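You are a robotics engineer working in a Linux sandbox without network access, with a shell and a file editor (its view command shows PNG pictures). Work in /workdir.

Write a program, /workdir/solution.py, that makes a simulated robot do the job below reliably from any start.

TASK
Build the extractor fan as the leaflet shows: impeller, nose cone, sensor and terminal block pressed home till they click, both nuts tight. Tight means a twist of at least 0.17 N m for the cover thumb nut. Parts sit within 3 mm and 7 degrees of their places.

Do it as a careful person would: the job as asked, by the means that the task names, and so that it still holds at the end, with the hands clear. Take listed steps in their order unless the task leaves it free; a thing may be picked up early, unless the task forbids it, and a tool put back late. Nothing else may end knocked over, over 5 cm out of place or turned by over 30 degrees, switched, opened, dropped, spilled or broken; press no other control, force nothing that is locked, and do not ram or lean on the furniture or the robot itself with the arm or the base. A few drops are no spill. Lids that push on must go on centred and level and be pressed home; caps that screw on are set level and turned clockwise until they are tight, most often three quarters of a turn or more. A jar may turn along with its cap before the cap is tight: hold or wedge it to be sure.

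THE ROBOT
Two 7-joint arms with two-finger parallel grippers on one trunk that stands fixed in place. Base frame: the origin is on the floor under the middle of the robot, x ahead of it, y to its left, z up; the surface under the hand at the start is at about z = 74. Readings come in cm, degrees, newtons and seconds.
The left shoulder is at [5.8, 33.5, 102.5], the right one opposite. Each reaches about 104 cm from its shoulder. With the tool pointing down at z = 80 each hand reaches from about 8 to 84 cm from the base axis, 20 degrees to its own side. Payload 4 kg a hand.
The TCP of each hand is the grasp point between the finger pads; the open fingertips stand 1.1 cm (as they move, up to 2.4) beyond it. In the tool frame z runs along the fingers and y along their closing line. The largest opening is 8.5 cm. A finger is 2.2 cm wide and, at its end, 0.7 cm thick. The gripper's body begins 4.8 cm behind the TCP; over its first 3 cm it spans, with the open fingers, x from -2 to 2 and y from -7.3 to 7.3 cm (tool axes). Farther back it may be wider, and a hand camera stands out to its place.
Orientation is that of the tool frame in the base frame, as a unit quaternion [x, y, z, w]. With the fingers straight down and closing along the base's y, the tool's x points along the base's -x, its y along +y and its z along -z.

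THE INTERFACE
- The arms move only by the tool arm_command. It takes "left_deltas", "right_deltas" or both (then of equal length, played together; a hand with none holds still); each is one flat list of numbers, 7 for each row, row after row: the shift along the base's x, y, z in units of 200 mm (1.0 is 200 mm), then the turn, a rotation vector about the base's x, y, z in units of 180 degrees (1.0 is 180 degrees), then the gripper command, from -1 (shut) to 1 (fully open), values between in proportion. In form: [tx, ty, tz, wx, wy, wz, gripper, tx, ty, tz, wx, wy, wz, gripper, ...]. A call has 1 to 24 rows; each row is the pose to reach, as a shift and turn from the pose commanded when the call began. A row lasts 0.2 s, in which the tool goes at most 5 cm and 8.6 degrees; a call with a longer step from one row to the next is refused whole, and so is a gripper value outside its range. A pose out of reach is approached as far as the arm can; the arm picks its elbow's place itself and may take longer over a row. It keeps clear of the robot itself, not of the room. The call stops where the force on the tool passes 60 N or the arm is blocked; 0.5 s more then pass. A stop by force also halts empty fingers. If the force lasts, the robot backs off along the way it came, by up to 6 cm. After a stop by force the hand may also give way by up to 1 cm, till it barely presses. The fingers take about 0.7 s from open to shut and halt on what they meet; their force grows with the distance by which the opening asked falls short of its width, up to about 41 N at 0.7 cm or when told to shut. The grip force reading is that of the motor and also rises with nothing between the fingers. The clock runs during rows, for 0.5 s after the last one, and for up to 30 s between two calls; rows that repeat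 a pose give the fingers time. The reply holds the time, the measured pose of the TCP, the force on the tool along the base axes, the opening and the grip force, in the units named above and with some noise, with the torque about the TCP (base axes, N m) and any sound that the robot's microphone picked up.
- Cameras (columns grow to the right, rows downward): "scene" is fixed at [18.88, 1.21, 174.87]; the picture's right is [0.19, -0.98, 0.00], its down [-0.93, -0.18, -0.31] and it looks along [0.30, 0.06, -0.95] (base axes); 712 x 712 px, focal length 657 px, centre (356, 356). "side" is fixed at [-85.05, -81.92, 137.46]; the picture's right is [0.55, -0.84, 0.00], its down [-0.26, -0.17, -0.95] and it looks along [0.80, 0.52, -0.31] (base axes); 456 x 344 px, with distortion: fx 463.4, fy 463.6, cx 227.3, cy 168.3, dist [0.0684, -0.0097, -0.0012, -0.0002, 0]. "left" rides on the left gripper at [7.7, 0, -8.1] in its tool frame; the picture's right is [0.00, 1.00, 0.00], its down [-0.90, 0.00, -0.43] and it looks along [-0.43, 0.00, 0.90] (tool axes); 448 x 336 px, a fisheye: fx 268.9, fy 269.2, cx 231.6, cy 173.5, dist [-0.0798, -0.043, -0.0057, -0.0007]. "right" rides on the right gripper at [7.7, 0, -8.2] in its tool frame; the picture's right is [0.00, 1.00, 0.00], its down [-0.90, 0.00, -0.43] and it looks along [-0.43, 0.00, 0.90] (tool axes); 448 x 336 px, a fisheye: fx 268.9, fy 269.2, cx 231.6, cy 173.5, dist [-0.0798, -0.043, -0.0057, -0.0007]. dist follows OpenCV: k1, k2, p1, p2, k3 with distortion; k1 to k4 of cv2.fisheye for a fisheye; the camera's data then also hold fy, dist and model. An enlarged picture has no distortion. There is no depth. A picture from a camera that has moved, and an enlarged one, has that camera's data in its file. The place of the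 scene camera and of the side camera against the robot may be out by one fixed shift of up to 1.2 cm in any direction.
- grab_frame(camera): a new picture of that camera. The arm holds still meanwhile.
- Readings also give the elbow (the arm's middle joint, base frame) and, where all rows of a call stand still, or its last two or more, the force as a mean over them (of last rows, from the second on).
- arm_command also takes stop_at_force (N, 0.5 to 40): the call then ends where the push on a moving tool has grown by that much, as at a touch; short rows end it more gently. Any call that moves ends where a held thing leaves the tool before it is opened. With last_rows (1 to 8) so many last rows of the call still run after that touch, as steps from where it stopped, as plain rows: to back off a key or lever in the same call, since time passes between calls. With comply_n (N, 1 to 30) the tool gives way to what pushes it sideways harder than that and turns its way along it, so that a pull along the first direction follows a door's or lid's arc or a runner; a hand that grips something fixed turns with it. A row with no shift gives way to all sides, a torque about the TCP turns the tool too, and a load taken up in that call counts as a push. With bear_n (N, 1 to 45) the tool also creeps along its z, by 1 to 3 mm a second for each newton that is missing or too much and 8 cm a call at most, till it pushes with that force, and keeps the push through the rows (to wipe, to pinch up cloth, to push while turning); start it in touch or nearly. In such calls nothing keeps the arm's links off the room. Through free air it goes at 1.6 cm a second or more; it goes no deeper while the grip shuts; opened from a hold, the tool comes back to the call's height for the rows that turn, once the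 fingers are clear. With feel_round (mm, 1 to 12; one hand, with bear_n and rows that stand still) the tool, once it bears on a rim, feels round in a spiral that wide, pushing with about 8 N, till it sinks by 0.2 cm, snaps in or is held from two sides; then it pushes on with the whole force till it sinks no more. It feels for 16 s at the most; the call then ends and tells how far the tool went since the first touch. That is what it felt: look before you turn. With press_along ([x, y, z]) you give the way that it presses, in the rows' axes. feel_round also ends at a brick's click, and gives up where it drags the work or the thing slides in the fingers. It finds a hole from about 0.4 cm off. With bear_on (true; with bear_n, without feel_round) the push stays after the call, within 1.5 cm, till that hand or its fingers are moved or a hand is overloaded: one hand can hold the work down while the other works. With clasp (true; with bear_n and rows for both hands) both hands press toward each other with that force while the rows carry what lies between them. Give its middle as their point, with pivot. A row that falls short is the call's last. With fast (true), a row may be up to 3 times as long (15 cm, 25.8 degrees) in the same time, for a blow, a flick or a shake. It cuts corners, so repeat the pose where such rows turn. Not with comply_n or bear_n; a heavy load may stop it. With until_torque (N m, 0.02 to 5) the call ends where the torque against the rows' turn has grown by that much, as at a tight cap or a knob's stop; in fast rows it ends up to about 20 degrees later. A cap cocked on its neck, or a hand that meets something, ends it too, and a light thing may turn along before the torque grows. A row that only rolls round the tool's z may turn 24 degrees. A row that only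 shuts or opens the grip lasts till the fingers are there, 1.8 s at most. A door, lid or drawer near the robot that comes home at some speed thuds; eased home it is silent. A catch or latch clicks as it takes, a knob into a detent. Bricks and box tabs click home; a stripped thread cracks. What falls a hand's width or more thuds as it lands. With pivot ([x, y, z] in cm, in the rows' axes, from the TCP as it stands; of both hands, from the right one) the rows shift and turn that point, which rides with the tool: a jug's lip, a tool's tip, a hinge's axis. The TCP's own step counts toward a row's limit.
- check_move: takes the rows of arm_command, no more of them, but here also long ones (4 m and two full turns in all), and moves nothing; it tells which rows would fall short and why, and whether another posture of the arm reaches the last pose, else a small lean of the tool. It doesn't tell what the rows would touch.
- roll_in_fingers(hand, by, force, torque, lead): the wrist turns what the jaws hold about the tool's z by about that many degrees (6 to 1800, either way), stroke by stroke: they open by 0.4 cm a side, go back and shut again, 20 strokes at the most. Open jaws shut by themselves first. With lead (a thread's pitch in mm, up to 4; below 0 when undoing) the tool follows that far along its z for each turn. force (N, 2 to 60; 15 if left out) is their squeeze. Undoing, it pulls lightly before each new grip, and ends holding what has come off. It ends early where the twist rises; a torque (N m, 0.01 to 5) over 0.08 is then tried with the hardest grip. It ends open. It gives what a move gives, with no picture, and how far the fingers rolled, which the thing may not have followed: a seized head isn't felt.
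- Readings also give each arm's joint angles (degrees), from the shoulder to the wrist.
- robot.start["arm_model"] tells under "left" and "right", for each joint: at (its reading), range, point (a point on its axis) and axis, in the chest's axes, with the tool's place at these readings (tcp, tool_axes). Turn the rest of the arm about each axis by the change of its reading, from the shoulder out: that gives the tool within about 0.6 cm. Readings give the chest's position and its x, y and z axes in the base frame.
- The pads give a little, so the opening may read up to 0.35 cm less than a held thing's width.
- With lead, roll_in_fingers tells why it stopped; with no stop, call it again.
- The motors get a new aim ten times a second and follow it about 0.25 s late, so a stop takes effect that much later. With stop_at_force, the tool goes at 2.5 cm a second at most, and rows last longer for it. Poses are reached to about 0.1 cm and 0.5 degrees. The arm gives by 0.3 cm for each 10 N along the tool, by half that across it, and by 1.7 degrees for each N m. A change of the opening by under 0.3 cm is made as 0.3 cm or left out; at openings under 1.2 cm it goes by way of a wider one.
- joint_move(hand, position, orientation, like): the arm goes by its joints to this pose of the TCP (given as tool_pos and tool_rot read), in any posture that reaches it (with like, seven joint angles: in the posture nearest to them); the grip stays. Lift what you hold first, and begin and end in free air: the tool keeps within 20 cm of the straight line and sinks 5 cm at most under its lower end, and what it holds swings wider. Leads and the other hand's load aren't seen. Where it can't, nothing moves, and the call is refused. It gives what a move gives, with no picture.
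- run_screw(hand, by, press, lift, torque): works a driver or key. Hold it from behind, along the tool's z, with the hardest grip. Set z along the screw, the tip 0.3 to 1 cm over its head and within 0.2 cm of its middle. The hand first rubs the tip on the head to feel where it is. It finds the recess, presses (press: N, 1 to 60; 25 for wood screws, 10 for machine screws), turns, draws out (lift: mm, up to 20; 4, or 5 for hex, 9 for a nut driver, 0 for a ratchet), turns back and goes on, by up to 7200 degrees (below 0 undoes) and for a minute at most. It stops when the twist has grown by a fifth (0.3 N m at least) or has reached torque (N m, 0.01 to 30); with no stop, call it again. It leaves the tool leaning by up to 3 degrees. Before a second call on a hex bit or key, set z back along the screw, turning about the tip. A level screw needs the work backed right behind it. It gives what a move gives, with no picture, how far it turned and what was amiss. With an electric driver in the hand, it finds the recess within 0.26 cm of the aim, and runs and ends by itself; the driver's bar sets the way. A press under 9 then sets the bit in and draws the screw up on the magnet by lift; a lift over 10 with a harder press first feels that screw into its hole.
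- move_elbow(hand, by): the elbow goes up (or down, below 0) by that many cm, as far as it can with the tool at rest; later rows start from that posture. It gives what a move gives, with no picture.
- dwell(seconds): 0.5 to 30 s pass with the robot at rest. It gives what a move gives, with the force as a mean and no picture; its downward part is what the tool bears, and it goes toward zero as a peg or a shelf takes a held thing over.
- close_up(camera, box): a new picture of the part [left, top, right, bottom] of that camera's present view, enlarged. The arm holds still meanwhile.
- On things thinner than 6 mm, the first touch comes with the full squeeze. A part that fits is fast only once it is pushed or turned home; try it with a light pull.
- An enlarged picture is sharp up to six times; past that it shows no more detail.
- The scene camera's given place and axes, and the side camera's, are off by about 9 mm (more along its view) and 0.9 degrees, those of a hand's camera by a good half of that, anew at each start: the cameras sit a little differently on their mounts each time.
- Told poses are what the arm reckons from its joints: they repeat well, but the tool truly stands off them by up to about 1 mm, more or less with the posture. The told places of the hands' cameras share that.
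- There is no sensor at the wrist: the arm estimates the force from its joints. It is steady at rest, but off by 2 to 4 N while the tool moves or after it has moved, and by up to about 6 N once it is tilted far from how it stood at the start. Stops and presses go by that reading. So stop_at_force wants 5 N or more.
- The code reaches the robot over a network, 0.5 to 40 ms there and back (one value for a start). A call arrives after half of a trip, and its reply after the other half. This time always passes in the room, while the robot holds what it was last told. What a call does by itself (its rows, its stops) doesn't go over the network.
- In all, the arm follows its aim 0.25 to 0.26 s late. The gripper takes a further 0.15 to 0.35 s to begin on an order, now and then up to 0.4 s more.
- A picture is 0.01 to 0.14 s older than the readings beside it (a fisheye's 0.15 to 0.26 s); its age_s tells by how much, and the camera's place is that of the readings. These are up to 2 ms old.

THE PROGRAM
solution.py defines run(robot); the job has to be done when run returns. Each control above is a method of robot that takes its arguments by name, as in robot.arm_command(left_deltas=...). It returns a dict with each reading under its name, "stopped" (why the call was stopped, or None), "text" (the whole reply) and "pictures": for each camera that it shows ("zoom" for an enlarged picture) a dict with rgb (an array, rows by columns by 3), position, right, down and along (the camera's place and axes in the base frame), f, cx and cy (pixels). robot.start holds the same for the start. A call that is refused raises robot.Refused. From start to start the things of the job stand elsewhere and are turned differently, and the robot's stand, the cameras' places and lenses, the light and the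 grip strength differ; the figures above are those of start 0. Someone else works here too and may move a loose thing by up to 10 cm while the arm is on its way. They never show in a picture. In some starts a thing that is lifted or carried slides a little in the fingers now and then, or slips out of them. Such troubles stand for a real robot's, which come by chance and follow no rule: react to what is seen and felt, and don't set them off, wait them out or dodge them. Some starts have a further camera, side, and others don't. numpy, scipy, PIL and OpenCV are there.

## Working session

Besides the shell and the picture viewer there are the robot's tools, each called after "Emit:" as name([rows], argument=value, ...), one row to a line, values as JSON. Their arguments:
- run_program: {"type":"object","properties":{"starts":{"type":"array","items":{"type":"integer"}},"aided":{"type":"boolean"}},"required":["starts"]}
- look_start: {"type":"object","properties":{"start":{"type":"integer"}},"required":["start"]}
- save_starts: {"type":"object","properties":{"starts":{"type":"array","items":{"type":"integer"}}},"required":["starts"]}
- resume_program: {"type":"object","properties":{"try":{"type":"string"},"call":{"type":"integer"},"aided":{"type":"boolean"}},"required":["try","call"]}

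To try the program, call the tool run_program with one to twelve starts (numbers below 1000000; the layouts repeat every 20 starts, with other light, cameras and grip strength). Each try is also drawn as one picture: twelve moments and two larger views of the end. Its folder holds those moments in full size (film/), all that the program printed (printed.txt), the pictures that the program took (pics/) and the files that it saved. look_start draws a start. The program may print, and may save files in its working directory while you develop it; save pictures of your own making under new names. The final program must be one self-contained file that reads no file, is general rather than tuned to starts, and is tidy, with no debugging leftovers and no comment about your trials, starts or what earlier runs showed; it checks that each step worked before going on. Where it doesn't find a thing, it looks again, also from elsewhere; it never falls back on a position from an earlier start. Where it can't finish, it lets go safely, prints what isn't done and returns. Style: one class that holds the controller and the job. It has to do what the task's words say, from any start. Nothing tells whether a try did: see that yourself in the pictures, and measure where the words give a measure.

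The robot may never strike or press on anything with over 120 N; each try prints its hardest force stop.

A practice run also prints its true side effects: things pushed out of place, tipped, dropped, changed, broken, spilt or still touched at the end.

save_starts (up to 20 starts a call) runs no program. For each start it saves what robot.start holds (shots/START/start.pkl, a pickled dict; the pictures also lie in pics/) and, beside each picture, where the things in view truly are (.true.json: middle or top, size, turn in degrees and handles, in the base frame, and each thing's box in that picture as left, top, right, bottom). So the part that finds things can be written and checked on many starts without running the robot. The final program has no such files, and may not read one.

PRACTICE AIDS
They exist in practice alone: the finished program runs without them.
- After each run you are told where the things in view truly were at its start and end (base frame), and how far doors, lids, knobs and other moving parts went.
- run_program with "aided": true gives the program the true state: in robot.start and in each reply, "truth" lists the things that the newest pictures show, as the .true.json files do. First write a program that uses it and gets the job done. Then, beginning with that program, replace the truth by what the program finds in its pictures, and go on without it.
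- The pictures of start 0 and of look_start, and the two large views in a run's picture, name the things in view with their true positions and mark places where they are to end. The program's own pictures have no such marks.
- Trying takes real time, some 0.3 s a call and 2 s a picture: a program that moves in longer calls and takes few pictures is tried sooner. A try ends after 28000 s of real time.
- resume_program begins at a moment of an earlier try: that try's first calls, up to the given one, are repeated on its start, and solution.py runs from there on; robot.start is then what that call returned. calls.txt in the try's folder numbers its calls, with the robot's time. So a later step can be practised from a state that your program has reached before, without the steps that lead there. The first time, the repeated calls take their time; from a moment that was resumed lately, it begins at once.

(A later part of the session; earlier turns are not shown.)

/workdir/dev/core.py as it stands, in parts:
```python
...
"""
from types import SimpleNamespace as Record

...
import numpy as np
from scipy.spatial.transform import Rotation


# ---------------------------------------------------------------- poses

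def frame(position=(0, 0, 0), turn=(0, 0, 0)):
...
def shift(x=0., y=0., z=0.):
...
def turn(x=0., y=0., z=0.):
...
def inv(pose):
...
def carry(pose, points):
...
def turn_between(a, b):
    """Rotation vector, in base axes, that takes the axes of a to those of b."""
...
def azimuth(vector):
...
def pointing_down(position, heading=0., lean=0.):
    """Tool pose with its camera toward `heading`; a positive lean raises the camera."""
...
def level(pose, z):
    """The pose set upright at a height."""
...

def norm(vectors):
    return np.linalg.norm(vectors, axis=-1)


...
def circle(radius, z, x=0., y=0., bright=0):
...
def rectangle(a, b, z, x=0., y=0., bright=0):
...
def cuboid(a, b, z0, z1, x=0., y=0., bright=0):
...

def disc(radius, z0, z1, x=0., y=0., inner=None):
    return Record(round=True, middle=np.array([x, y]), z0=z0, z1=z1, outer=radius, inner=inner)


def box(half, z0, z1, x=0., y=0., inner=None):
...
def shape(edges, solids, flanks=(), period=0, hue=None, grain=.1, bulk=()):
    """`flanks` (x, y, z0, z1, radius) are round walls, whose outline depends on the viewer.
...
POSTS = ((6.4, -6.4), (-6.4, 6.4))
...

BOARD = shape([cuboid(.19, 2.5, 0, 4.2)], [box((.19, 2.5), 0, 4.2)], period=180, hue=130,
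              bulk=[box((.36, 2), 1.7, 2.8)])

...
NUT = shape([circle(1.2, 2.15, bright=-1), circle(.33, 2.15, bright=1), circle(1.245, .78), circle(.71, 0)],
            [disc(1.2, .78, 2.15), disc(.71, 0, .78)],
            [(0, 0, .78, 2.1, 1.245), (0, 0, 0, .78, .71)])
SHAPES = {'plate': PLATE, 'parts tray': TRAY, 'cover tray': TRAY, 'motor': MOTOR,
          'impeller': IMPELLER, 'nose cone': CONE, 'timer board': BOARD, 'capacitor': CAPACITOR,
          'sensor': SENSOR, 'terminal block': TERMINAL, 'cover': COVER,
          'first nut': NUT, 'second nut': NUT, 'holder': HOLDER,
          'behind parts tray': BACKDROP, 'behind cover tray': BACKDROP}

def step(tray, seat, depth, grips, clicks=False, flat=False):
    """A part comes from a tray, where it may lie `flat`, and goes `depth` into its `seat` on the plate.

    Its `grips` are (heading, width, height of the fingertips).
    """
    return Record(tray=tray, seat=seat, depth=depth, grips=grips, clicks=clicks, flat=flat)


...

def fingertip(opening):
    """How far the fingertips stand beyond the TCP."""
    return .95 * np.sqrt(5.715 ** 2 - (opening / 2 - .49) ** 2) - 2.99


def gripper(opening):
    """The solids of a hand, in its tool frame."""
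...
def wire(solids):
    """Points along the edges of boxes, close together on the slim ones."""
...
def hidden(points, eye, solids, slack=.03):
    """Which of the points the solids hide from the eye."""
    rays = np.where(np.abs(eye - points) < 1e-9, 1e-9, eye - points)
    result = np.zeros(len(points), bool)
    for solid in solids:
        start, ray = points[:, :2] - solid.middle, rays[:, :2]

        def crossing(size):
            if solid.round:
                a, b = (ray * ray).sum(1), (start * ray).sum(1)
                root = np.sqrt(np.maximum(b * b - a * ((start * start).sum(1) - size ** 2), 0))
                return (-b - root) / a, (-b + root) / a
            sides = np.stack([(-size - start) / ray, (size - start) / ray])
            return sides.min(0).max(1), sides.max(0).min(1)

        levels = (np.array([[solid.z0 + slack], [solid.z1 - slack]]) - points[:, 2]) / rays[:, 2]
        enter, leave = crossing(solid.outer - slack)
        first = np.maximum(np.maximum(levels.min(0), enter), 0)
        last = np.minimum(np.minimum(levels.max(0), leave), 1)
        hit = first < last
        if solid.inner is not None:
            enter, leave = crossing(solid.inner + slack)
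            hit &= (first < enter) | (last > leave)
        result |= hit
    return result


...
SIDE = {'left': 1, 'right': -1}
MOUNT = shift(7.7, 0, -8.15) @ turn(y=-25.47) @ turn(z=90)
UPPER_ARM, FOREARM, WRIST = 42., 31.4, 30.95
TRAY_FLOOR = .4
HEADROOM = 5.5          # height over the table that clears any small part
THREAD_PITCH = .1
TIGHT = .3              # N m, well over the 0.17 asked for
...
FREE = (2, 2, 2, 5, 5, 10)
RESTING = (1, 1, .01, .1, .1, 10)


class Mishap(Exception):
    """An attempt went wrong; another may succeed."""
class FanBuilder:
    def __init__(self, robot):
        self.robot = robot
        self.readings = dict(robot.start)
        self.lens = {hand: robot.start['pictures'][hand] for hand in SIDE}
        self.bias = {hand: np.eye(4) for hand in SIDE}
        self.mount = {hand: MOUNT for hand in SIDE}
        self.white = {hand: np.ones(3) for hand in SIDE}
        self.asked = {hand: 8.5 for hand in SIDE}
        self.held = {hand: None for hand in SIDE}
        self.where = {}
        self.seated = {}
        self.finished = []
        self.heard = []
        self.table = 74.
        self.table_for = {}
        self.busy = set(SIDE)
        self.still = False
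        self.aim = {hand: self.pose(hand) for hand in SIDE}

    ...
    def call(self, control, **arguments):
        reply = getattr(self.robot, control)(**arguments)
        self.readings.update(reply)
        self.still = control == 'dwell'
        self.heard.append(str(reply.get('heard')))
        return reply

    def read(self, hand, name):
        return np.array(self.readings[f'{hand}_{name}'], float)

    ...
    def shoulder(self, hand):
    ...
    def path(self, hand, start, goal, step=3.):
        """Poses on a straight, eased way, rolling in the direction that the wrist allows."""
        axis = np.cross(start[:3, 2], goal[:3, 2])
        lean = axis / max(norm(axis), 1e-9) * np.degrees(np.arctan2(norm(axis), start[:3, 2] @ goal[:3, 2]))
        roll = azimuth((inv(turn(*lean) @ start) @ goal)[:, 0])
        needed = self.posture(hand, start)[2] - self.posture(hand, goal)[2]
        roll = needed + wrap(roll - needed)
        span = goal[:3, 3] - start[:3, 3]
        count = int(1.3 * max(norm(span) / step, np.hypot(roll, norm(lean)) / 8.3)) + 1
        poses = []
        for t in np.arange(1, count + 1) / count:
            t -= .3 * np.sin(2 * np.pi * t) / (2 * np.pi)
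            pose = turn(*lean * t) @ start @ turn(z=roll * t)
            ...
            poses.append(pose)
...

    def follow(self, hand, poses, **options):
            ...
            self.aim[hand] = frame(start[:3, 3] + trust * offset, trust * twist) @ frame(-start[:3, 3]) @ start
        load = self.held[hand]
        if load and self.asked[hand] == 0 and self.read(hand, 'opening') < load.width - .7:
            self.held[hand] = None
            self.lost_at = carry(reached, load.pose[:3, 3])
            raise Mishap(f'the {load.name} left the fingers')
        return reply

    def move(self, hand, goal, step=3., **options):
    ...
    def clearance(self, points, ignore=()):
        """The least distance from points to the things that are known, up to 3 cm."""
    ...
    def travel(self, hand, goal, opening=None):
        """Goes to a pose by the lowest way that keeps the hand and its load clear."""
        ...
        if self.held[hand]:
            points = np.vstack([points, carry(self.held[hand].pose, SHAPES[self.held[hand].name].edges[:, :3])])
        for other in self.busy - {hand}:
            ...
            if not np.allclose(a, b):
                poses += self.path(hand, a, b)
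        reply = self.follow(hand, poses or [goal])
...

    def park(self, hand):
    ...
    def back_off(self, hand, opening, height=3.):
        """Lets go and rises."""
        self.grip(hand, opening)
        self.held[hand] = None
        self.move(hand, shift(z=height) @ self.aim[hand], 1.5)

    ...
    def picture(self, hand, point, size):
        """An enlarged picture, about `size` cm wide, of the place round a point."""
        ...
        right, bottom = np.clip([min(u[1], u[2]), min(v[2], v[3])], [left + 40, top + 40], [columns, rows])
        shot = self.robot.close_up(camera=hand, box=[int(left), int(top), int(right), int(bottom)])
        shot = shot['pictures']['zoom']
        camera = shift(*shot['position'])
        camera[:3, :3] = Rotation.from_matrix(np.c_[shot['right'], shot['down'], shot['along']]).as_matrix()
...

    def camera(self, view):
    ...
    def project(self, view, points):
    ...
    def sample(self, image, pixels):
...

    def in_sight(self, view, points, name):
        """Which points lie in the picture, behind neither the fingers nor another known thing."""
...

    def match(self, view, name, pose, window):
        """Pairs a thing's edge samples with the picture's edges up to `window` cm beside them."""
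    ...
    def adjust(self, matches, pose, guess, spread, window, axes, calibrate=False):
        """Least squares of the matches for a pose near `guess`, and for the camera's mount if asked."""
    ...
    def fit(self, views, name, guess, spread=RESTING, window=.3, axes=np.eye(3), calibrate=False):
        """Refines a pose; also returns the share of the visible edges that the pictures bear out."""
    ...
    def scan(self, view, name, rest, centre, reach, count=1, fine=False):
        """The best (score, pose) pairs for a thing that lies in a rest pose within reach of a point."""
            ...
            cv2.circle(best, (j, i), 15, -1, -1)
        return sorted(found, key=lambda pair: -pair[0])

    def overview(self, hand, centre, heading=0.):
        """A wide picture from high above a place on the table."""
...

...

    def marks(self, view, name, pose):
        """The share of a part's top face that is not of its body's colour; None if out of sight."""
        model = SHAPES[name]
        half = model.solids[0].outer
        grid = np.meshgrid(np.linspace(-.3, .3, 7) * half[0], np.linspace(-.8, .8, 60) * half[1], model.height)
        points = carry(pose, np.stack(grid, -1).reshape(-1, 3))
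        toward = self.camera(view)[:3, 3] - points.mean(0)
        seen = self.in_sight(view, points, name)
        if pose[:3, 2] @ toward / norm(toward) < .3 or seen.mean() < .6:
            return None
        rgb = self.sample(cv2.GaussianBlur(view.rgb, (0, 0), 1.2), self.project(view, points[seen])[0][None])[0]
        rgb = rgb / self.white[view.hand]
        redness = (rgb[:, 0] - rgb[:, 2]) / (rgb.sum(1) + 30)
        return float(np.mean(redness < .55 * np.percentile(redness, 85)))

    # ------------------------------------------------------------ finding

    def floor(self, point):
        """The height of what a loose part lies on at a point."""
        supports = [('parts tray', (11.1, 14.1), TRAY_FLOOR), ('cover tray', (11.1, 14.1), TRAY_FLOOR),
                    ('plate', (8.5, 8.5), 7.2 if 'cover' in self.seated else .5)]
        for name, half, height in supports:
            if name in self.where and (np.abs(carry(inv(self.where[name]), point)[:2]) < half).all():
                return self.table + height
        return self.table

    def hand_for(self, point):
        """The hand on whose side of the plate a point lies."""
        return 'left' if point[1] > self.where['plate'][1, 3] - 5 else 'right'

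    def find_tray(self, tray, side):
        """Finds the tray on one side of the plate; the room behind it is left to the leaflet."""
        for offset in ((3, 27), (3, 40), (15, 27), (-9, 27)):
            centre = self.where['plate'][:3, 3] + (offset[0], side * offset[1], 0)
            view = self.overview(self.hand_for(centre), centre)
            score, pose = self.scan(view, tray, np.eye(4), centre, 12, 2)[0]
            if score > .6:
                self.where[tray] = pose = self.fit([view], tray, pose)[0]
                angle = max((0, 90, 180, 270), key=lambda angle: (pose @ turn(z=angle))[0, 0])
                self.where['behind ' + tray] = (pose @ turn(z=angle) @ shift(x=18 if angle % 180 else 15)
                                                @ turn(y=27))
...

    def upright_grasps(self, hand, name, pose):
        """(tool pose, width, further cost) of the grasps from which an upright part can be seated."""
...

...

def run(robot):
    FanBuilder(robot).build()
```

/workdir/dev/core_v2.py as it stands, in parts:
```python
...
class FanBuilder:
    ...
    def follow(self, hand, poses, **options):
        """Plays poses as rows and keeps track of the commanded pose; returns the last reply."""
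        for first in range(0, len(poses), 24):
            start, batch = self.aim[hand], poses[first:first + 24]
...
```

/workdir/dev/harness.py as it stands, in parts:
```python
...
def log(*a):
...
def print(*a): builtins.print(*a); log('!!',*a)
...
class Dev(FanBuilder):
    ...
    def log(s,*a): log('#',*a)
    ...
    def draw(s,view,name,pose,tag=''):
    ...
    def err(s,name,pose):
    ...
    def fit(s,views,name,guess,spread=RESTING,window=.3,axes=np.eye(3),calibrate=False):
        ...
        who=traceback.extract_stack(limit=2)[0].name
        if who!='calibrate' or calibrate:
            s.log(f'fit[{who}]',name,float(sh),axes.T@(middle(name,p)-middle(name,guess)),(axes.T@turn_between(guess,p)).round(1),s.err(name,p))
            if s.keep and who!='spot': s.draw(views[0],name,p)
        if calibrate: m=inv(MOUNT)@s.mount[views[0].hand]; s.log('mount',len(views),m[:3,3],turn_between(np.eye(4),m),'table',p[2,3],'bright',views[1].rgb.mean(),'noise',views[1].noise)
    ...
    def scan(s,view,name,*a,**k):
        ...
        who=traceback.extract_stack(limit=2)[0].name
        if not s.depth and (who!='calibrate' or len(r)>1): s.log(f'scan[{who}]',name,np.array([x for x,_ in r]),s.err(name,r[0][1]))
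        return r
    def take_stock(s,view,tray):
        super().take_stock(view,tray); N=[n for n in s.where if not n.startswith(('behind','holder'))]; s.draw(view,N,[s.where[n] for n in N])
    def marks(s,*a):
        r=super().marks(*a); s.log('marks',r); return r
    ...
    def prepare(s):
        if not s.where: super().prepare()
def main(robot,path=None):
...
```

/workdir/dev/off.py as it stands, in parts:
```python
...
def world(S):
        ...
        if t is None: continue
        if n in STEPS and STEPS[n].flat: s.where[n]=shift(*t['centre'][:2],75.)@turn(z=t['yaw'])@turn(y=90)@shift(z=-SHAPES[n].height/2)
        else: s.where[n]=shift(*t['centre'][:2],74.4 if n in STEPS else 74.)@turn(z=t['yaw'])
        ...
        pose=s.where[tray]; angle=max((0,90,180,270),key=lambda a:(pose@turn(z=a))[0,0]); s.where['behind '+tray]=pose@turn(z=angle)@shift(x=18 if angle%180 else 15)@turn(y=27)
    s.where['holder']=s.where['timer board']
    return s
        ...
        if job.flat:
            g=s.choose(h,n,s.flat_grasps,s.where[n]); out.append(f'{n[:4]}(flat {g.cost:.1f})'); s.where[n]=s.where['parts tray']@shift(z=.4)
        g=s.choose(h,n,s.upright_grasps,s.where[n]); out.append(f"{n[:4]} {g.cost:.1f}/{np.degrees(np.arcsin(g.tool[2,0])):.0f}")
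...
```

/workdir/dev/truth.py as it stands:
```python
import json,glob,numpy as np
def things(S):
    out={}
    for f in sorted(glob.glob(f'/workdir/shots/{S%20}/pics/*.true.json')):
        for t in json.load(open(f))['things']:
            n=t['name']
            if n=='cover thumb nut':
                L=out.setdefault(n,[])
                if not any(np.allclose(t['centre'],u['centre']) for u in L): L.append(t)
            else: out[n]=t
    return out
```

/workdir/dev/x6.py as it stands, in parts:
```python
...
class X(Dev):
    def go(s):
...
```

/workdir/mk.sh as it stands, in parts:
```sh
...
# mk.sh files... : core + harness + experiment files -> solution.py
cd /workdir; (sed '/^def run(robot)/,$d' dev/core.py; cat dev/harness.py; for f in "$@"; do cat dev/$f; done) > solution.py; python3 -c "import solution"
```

View /tmp/m.png

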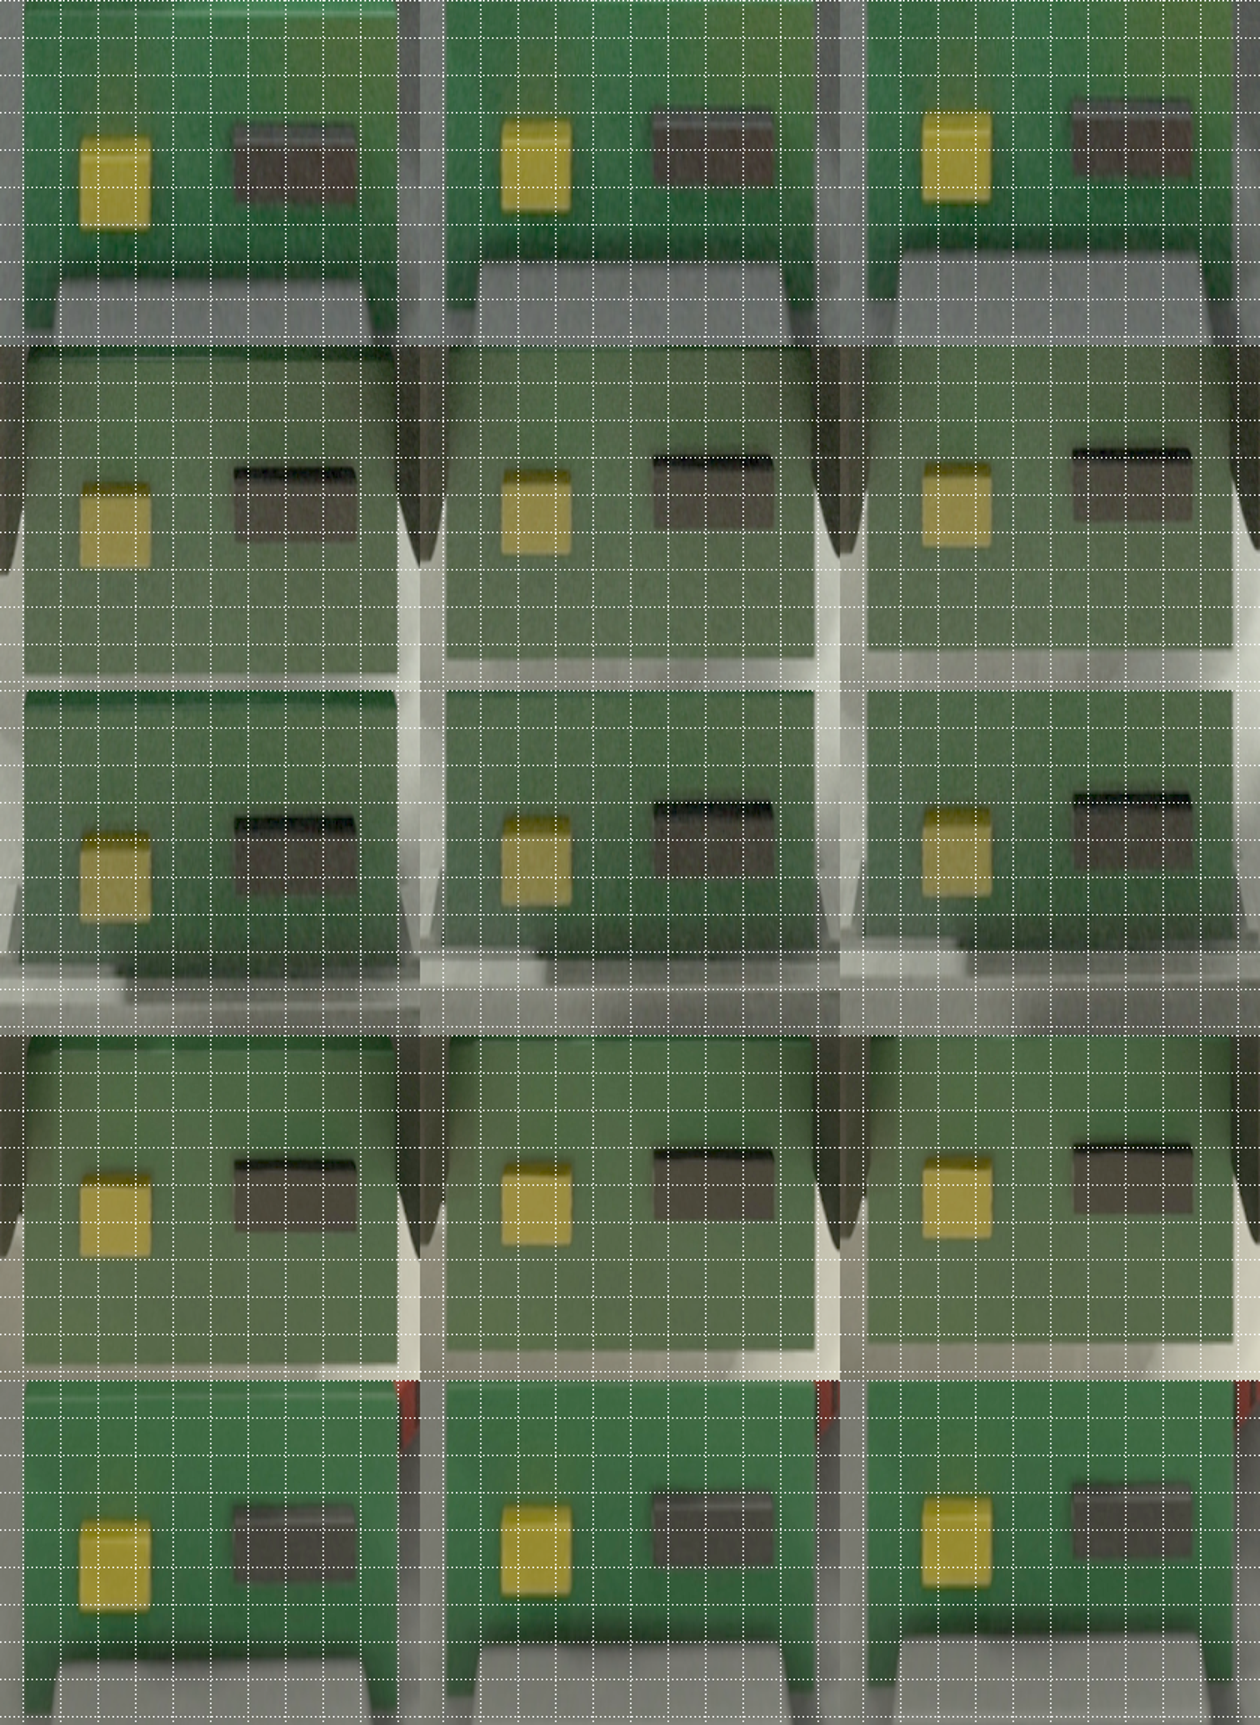

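```bash
cd /workdir && python3 - <<'E'
p='dev/core.py'; s=open(p).read()
def sub(old,new,n=1):
    global s
    assert s.count(old)==n,(old,s.count(old)); s=s.replace(old,new)
def block(a,b,new):
    global s
    i=s.index(a); j=s.index(b,i); s=s[:i]+new+s[j:]

# ---- helpers and shapes
sub('''def norm(vectors):''','''def swing(a, b):
    """Rotation vector of the shortest turn from one direction to another."""
    axis = np.cross(a, b)
    return axis / max(norm(axis), 1e-9) * np.degrees(np.arctan2(norm(axis), np.dot(a, b)))


def norm(vectors):''')
sub('''        axis = np.cross(start[:3, 2], goal[:3, 2])
        lean = axis / max(norm(axis), 1e-9) * np.degrees(np.arctan2(norm(axis), start[:3, 2] @ goal[:3, 2]))
''','''        lean = swing(start[:3, 2], goal[:3, 2])
''')
sub('''def disc(radius''','''def placed(edges, pose):
    return np.hstack([carry(pose, edges[:, :3]), edges[:, 3:6] @ pose[:3, :3].T, edges[:, 6:] @ pose[:3, :3].T])


def disc(radius''')
sub('''BOARD = shape([cuboid(.19, 2.5, 0, 4.2)], [box((.19, 2.5), 0, 4.2)], period=180, hue=130,
              bulk=[box((.36, 2), 1.7, 2.8)])''','''CHIPS = np.vstack([rectangle(.475, .465, .3, -2.075, -1.265, -1), rectangle(.4, .815, .3, -2.35, 1.115)])
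BOARD = shape([cuboid(.19, 2.5, 0, 4.2)] + [placed(CHIPS, turn(z=k) @ turn(y=90)) for k in (0, 180)],
              [box((.19, 2.5), 0, 4.2)], period=180, hue=130)''')
block('def step(tray','def fingertip','''def step(tray, seat, depth, grips, clicks=False, flat=False, marked=False):
    """A part comes from a tray, where it may lie `flat`, and goes `depth` into its `seat` on the plate.

    Its `grips` are (heading, width, height of the fingertips). A `marked` part shows which way up
    it belongs only by the look of its top face.
    """
    return Record(tray=tray, seat=seat, depth=depth, grips=grips, clicks=clicks, flat=flat, marked=marked)


STEPS = {
    'motor': step('parts tray', shift(z=.535), .76, [(0, 3.8, 1.05)]),
    'impeller': step('parts tray', shift(z=3.1), 1.25, [(0, 2.78, 1.25)], clicks=True),
    'nose cone': step('parts tray', shift(z=5.12), .65, [(0, 2.2, .2)], clicks=True),
    'timer board': step('parts tray', shift(6.4, 1.2, .5), 1, [(0, 5, 2.6)]),
    'capacitor': step('parts tray', shift(-6.3, -4.5, .5), 1, [(0, 1.8, 2)], marked=True),
    'sensor': step('parts tray', shift(-6.4, .5, .5), 1, [(0, 2, 2.1)], clicks=True, flat=True, marked=True),
    'terminal block': step('parts tray', shift(0, -6.35, .5) @ turn(z=90), 1, [(0, 3, 1.8)],
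                           clicks=True, flat=True, marked=True),
    'cover': step('cover tray', shift(z=.5), 1.5, [(0, 3.4, 6.95), (90, 3.4, 6.95)]),
    'first nut': step('cover tray', shift(*POSTS[0], 7.29), 1, [(0, 2.5, 1.1)]),
    'second nut': step('cover tray', shift(*POSTS[1], 7.29), 1, [(0, 2.5, 1.1)]),
}


def middle(name, pose):
    return carry(pose, (0, 0, SHAPES[name].height / 2))


def hull(name, pose):
    """Points that span a thing at a pose."""
    return np.vstack([pose[:3, 3], carry(pose, SHAPES[name].edges[:, :3])])


def turned(name, pose, rotation):
    """The pose after a turn about the thing's middle, by a rotation vector in base axes."""
    centre = middle(name, pose)
    return frame(centre, rotation) @ shift(*-centre) @ pose


def grounded(name, pose, floor=0.):
    return shift(z=floor - hull(name, pose)[:, 2].min()) @ pose


def settled(name, pose, floor):
    """The pose in which a part comes to rest when it is let go on a floor."""
    up = pose[2, :3]
    rolls = SHAPES[name].period < 180 and abs(up[2]) < .7
    up = up * ((1, 1, 0) if rolls else np.abs(up) == np.abs(up).max())
    return grounded(name, turned(name, pose, swing(pose[:3, :3] @ up, (0, 0, 1))), floor)


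def rests(name):
    """The ways in which a part can lie on a level floor, the one in which it comes first."""
    upright, lying, inverted, on_edge = (grounded(name, t) for t in (turn(), turn(y=90), turn(x=180), turn(x=90)))
    if STEPS[name].flat:
        return [lying, upright, on_edge]
    return {'cover': [upright], 'impeller': [upright], 'timer board': [upright, lying]}.get(
        name, [upright, lying, inverted])


def twins(name):
    """The turns about its axis that leave a part as it was."""
    return [turn(z=angle) for angle in range(0, 360, 180 if SHAPES[name].period == 180 else 15)]


''')
sub('''TRAY_FLOOR = .4
''','''STIFFNESS = np.array([25, 25, 15])      # N a cm by which the commanded pose lies beyond a touch
TRAY_FLOOR = .4
''')
sub('''RESTING = (1, 1, .01, .1, .1, 10)''','''RESTING = (1, 1, .01, .1, .1, 10)
TUMBLED = (2, 2, 2, 20, 20, 20)''')
block("        self.where = {}\n","    def read(self",'''        self.worker = {}        # tray: the hand on its side
        self.where = {}         # thing: its pose, as far as it is known
        self.seated = {}        # part: its pose on the plate
        self.clicked = set()
        self.finished = []
        self.last_seen = None
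        self.heard = []
        self.table = 74.
        self.table_for = {}     # hand: the table's height as its camera sees it
        self.busy = set(SIDE)
        self.still = False
        self.aim = {hand: self.pose(hand) for hand in SIDE}

    # ------------------------------------------------------------ moving

    def call(self, control, **arguments):
        """Uses a control, takes its readings and notices a load that is gone."""
        try:
            reply = getattr(self.robot, control)(**arguments)
        except self.robot.Refused as refusal:
            raise Mishap(str(refusal)) from refusal
        self.readings.update(reply)
        self.still = control in ('dwell', 'close_up')
        self.heard.append(str(reply.get('heard')))
        for hand, load in self.held.items():
            if load and self.read(hand, 'opening') < load.width - .7:
                self.held[hand], self.aim[hand] = None, self.pose(hand)
                self.last_seen = middle(load.name, self.aim[hand] @ load.pose)
                raise Mishap(f'the {load.name} left the fingers')
        return reply

''')
block("        load = self.held[hand]\n        if load and self.asked","        return reply\n\n    def move","")
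sub("np.hypot(roll, norm(lean)) / 8.3","np.hypot(roll, norm(lean)) / 8.2")
sub("carry(self.held[hand].pose, SHAPES[self.held[hand].name].edges[:, :3])","hull(self.held[hand].name, self.held[hand].pose)")
sub("                poses += self.path(hand, a, b)","                poses += self.path(hand, a, b, 2 if self.held[hand] else 3)")
sub('''        self.grip(hand, opening)
        self.held[hand] = None
''','''        self.held[hand] = None
        self.grip(hand, opening)
''')
sub('''        shot = self.robot.close_up(camera=hand, box=[int(left), int(top), int(right), int(bottom)])
        shot = shot['pictures']['zoom']
''','''        reply = self.call('close_up', camera=hand, box=[int(left), int(top), int(right), int(bottom)])
        shot = reply['pictures']['zoom']
''')
block("    def overview(self","class_end_marker" if 0 else "def run(robot)",open('/dev/stdin').read() if 0 else '@@REST@@')
rest='''    def marks(self, view, name, pose):
        """The share of a part's top face that is not of its body's colour; None if out of sight."""
        model = SHAPES[name]
        half = model.solids[0].outer * np.ones(2)
        grid = np.meshgrid(np.linspace(-.3, .3, 7) * half[0], np.linspace(-.8, .8, 60) * half[1], model.height)
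        points = carry(pose, np.stack(grid, -1).reshape(-1, 3))
        toward = self.camera(view)[:3, 3] - points.mean(0)
        seen = self.in_sight(view, points, name)
        if pose[:3, 2] @ toward / norm(toward) < .25 or seen.mean() < .6:
            return None
        rgb = self.sample(cv2.GaussianBlur(view.rgb, (0, 0), 1.2), self.project(view, points[seen])[0][None])[0]
        rgb = rgb / self.white[view.hand]
        redness = (rgb[:, 0] - rgb[:, 2]) / (rgb.sum(1) + 30)
        return float(np.mean(redness < max(.55 * np.percentile(redness, 85), .08)))

    def overview(self, hand, centre):
        """A wide picture of a place on the table from high above it, or as nearly so as the arm reaches."""
        tool = pointing_down((0, 0, 0), 0, 14)
        tool[:3, 3] = np.r_[centre[:2], self.table + 43] - carry(tool, MOUNT[:3, 3])
        while self.strain(hand, tool) > .9:
            tool[:2, 3] += .1 * ((42, 25 * SIDE[hand]) - tool[:2, 3])
        self.travel(hand, tool, 8.5)
        return self.picture(hand, np.r_[centre[:2], self.table], 44)

    def look(self, hand, name, centre, bearing):
        """A picture of a part from close by, as nearly from a bearing as room and reach allow."""
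        radius, options = SHAPES[name].radius, []
        for aside, askew, rise in product((0, -30, 30), (0, -35, 35, -70, 70), (0, 4, 8)):
            eye = carry(shift(*centre) @ turn(z=bearing + aside), (11, 0, max(15.5, 2.2 * radius) + rise))
            tool = pointing_down((0, 0, 0), bearing + aside + askew)
            tool[:3, 3] = eye - carry(tool, MOUNT[:3, 3])
            further = abs(aside) / 30 + abs(askew) / 100 + rise / 8 + self.screened(eye, centre[None], name)[0] * 3
            options.append((further + self.cost(hand, tool, 8.5, []), tool))
        cost, tool = min(options, key=first)
        if cost >= 10:
            raise Mishap(f'the {name} is out of reach')
        self.travel(hand, tool, 8.5)
        return self.picture(hand, centre, 2 * radius + 3.5)

    # ------------------------------------------------------------ finding

    def floor(self, point):
        """The height of what a loose part lies on at a point."""
        supports = [('parts tray', (11.1, 14.1), TRAY_FLOOR), ('cover tray', (11.1, 14.1), TRAY_FLOOR),
                    ('plate', (8.5, 8.5), 7.3 if 'cover' in self.seated else .5)]
        for name, half, height in supports:
            if name in self.where and (np.abs(carry(inv(self.where[name]), point)[:2]) < half).all():
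                return self.table + height
        return self.table

    def landmark(self):
        """What shows where the plate is, and its pose on the plate."""
        return ('cover', self.seated['cover']) if 'cover' in self.seated else ('plate', np.eye(4))

    def note_plate(self, plate):
        self.where['plate'] = plate
        self.where.update({name: plate @ place for name, place in self.seated.items()})

    def find_plate(self, hand):
        """Finds the plate from high above; returns the picture."""
        name, seat = self.landmark()
        known = self.where.get('plate', shift(50, 2, self.table))
        for offset in ((0, 0), (0, 18), (0, -18), (15, 0), (-15, 0)):
            centre = np.r_[known[:2, 3] + offset, self.table]
            view = self.overview(hand, centre)
            score, pose = self.scan(view, name, seat, centre, 20, 2)[0]
            if score > .45:
                pose = self.fit([view], name, pose, RESTING if hand in self.table_for else FREE, .6)[0] @ inv(seat)
                backwards = name == 'cover' and pose[:, 0] @ known[:, 0] < 0
                self.note_plate(pose @ turn(z=180 * backwards))
                return view
        raise Mishap('the back plate was not found')

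    def calibrate(self, hand):
        """Finds the true mount of a hand's camera from views of the plate all round."""
        self.mount[hand] = MOUNT
        view = self.find_plate(hand)
        plate = self.where['plate']
        matches = [self.match(view, 'plate', plate, .1)]
        for offset, heading, lean, sway in (((0, 0, 24), 0, 0, 0), ((-3, 0, 15), 0, 25, 0),
                                            ((0, 0, 13), 80, 0, 0), ((0, 5, 16), 0, 0, -15),
                                            ((0, 0, 13), 0, 0, 0), ((0, -5, 16), 0, 0, 15),
                                            ((0, 0, 13), -80, 0, 0)):
            tools = (pointing_down(plate[:3, 3] + offset, k * heading, k * lean) @ turn(x=k * sway)
                     for k in (1, .7, .4, 0))
            tool = next((tool for tool in tools if self.strain(hand, tool) < .9), None)
            if tool is None:
                continue
            self.travel(hand, tool)
            view = self.picture(hand, plate[:3, 3] + (0, 0, 2), 22)
            seen = self.scan(view, 'plate', np.eye(4), plate[:3, 3], 2.5, fine=True)[0][1]
            seen, share = self.fit([view], 'plate', seen, FREE, .6)
            if share > .35:
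                matches.append(self.match(view, 'plate', seen, .1))
                plate = self.adjust(matches, plate, plate, (2, 2, 2, .2, .2, 10), .3, np.eye(3), True)
        views = [match.view for match in matches]
        plate, share = self.fit(views, 'plate', level(plate, plate[2, 3]), (2, 2, 2, .02, .02, 10), .2,
                                calibrate=True)
        if share < .6 or len(views) < 5:
            raise Mishap(f'the views of the {hand} camera do not agree')
        self.note_plate(plate)
        self.table = self.table_for[hand] = plate[2, 3]
        pixels, _ = self.project(views[1], carry(plate, circle(4.74, 4.13)[:, :3]))
        white = np.median(self.sample(views[1].rgb, pixels[None])[0], axis=0)
        self.white[hand] = white / white.mean()

    def find_tray(self, hand):
        """The pose of the tray on a hand's side of the plate, and a picture of it."""
        for ahead, aside in ((3, 27), (3, 40), (15, 27), (-9, 27)):
            centre = self.where['plate'][:3, 3] + (ahead, SIDE[hand] * aside, 0)
            view = self.overview(hand, centre)
            score, pose = self.scan(view, 'parts tray', np.eye(4), centre, 12, 2)[0]
            if score > .7:
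                return self.fit([view], 'parts tray', pose)[0], view
        raise Mishap(f'the tray on the {hand} was not found')

    def sightings(self, view, name, centre, reach, ways):
        """(score, pose) of the places that look like a part lying in one of some ways, the best first."""
        centre = np.r_[centre[:2], self.floor(centre)]
        fixtures, found = [other for other in self.where if other not in STEPS], []
        for score, pose in (pair for rest in ways for pair in self.scan(view, name, rest, centre, reach, 3)):
            point = middle(name, pose)
            floor = self.floor(point)
            taken = self.clearance([np.r_[point[:2], floor + .7]], fixtures) < .3
            found.append((score * (.4 if taken else 1), grounded(name, pose, floor)))
        return sorted(found, key=first, reverse=True)

    def take_stock(self, tray, pose, view):
        """Notes where a tray and its parts lie; a larger part claims its place before a smaller one."""
        self.where[tray] = pose
        angle = max((0, 90, 180, 270), key=lambda angle: (pose @ turn(z=angle))[0, 0])
        self.where['behind ' + tray] = pose @ turn(z=angle) @ shift(x=18 if angle % 180 else 15) @ turn(y=27)
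        names = [name for name in STEPS if STEPS[name].tray == tray and name not in self.seated]
        for name in names:
            self.where.pop(name, None)
        for name in sorted(names, key=lambda name: -SHAPES[name].radius):
            score, seen = self.sightings(view, name, pose[:3, 3], 20, rests(name)[:1])[0]
            if score > (.55 if SHAPES[name].hue is None else .7):
                self.where[name] = self.fit([view], name, seen, window=.4)[0]
        if 'timer board' in self.where:
            self.where.setdefault('holder', self.where['timer board'])

    def search(self, hand, name):
        """Looks for a part wherever and however it may lie, first round where it was last."""
        home, plate = self.where[STEPS[name].tray][:3, 3], self.where['plate'][:3, 3]
        tried = []
        for centre in (self.last_seen, home, plate, home + (0, 22 * SIDE[hand], 0), home - (16, 0, 0),
                       plate - (18, 0, 0), plate + (18, 0, 0), home + (16, 0, 0), 2 * plate - home):
            view = self.overview(hand, centre)
            points = [middle(name, pose) for score, pose in self.sightings(view, name, centre, 16, rests(name))
                      if score > (.35 if SHAPES[name].hue is None else .55)]
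            limit = len(tried) + 3
            for point in points:
                if len(tried) < limit and all(norm((point - other)[:2]) > 1.5 for other in tried):
                    tried.append(point)
                    if self.examine(hand, name, point):
                        return
        raise Mishap(f'the {name} was not found')

    def examine(self, hand, name, centre):
        """Looks at a place from two sides and notes how the part lies there; false if it is not there."""
        bearing, floor = azimuth(centre - self.shoulder(hand)), self.floor(centre)
        try:
            views = [self.look(hand, name, centre, bearing + side) for side in (45, -45)]
        except Mishap:
            return False
        among_parts = norm((centre - self.where['plate'][:3, 3])[:2]) < 10
        fits = []
        for rest, lift in product(rests(name), (0, 1, 2, 3, 4) if among_parts else (0, 1)):
            seen = self.scan(views[1], name, rest, np.r_[centre[:2], floor + lift], 2.5, fine=True)[0][1]
            for guess in [seen] + [turned(name, seen, (0, 0, 180))] * (abs(rest[2, 2]) < .5):
                fits.append(self.fit(views, name, guess, TUMBLED, .6))
        fits.sort(key=second, reverse=True)
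        for (guess, _), way in product(fits[:3], range(0, 360, 60)):
            fits.append(self.fit(views, name, turned(name, guess, carry(turn(z=way), (20, 0, 0))), TUMBLED, .6))
        pose, share = max((pair for pair in fits if hull(name, pair[0])[:, 2].min() > self.table - .4),
                          key=second, default=(None, 0))
        if share < .55:
            return False
        resting, resting_share = self.fit(views, name, settled(name, pose, self.floor(middle(name, pose))))
        self.where[name] = resting if resting_share > share - .08 else pose
        return True

    def inspect(self, hand, name):
        """Measures a loose part from close by; returns how far it is from where it was thought to be."""
        known = self.where[name]
        centre = middle(name, known)
        view = self.picture(hand, centre, 2 * SHAPES[name].radius + 3.5)
        seen = self.scan(view, name, shift(z=-centre[2]) @ known, centre, 1.5, fine=True)[0][1]
        away = norm(middle(name, seen) - centre)
        pose, share = max((self.fit([view], name, guess, window=.4) for guess in [known] + [seen] * (away > .3)),
                          key=second)
        if share < .45:
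            raise Mishap(f'the {name} is not where it was')
        self.where[name] = pose
        return norm(middle(name, pose) - centre)

    def check_plate(self, hand, point, size):
        """Measures the plate afresh round a point."""
        name, seat = self.landmark()
        view = self.picture(hand, point, size)
        pose, share = self.fit([view], name, level(self.where['plate'], self.table_for[hand]) @ seat,
                               (.5, .5, .02, .05, .05, 2), .4)
        if share < .45:
            raise Mishap('the back plate is not where it was')
        self.note_plate(pose @ inv(seat))

    def check_load(self, hand):
        """Measures how the part sits in the fingers, where it may have slid."""
        load = self.held[hand]
        name = load.name
        view = self.picture(hand, middle(name, self.pose(hand) @ load.pose), 2 * SHAPES[name].radius + 2)
        known, axes = view.tool @ load.pose, view.tool[:3, :3]
        pose, share = self.fit([view], name, known, (.3, .05, .01, .3, .3, 2), .3, axes)
        if norm(middle(name, pose) - middle(name, known)) > .1 or share < .45:
            pose, share = self.fit([view], name, known, (.1, .05, .5, .5, 5, 2), .8, axes)
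        if share < .4:
            raise Mishap(f'the {name} sits askew in the fingers')
        load.pose = inv(view.tool) @ pose

    def find_top(self, hand, name):
        """Looks at the faces that may be a part's top till it sees the marks; what is left is the hidden one."""
        known = self.where[name]
        poses = [turned(name, known, angle * known[:3, 0])
                 for angle in ((0, 180, 90, 270) if name == 'terminal block' else (0, 180))]
        unseen = [pose for pose in poses if pose[2, 2] < -.35]
        for pose in (pose for pose in poses if pose[2, 2] >= -.35):
            centre = middle(name, pose)
            view = self.look(hand, name, centre, azimuth(centre - self.shoulder(hand) if pose[2, 2] > .9
                                                         else pose[:, 2]))
            pose, share = self.fit([view], name, pose, window=.4)
            if share < .45:
                raise Mishap(f'the {name} is not where it was')
            marks = self.marks(view, name, pose)
            if marks is None:
                unseen.append(pose)
            elif marks > .12:
                unseen = [pose]
                break
        if not unseen:
            raise Mishap(f'the top of the {name} was not found')
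        self.where[name] = unseen[0]

    # ------------------------------------------------------------ planning

    def cost(self, hand, tool, opening, ignore):
        """Under 1 for a pose with room round the hand and an easy posture; 10 and more if not possible."""
        strain = self.strain(hand, tool)
        if strain >= 1:
            return 20 + strain
        points = carry(tool, wire(gripper(opening)))
        lowest = points[points[:, 2].argmin()]
        room = self.clearance(points, ignore) if lowest[2] > self.floor(lowest) else -1
        return (10 - room if room < .05 else .3 / room) + 2 * strain ** 2

    def placing(self, hand, name, grip, width):
        """(cost, twin) of the best way to seat a part that lies in the hand at the pose `grip`."""
        seat = self.where['plate'] @ STEPS[name].seat
        return min(((self.cost(hand, seat @ twin @ inv(grip), width + .7, [name, 'motor', 'impeller']), twin)
                    for twin in twins(name)), key=first)

    def off_floor(self, tool, width):
        """A grasp, raised a little where its fingertips would meet the floor."""
        tips = carry(tool, [(x, y, fingertip(width)) for x in (-1.1, 1.1) for y in (-width / 2 - .7, width / 2 + .7)])
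        return shift(z=np.clip(max(self.floor(tip) + .1 - tip[2] for tip in tips), 0, .85)) @ tool

    def seating_grasps(self, hand, name, pose):
        """(tool pose, width, further cost) of the grasps from which a part can go straight to its seat."""
        grasps = []
        leans = (0, -12, 12, -24, 24) if pose[2, 2] > .75 else (-30, -45, 45, 60)
        for (heading, width, height), lean in product(STEPS[name].grips, leans):
            tip = pointing_down((0, 0, height + 1.1 * np.sin(np.radians(min(abs(lean), 24)))), heading, lean)
            tool = tip @ shift(z=-fingertip(width))
            further = min(abs(lean) / 12, 2) + self.placing(hand, name, inv(tool), width)[0]
            grasps += [(self.off_floor(pose @ twin @ tool, width), width, further) for twin in twins(name)]
        return grasps

    def turning_grasps(self, hand, name, pose):
        """Grasps from which a lean of 60 degrees stands a part up, or lays it down if it is upside down."""
        length, grasps = SHAPES[name].height, []
        waist = max(.44 * length, 1.1)
        spins = range(0, 360, 90) if SHAPES[name].period == 180 else azimuth(-pose[2]) + np.arange(0, 360, 15)
        for spin in spins:
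            depth, half, _ = hull(name, turn(z=-spin)).max(0)
            if pose[2, 2] > -.3:
                tip = pointing_down((min(depth - .7, .5), 0, waist), 0, 60)
            else:
                tip = pointing_down((min(depth - 1.1, .3), 0, min(length - .7, waist + .5)), 0, 150)
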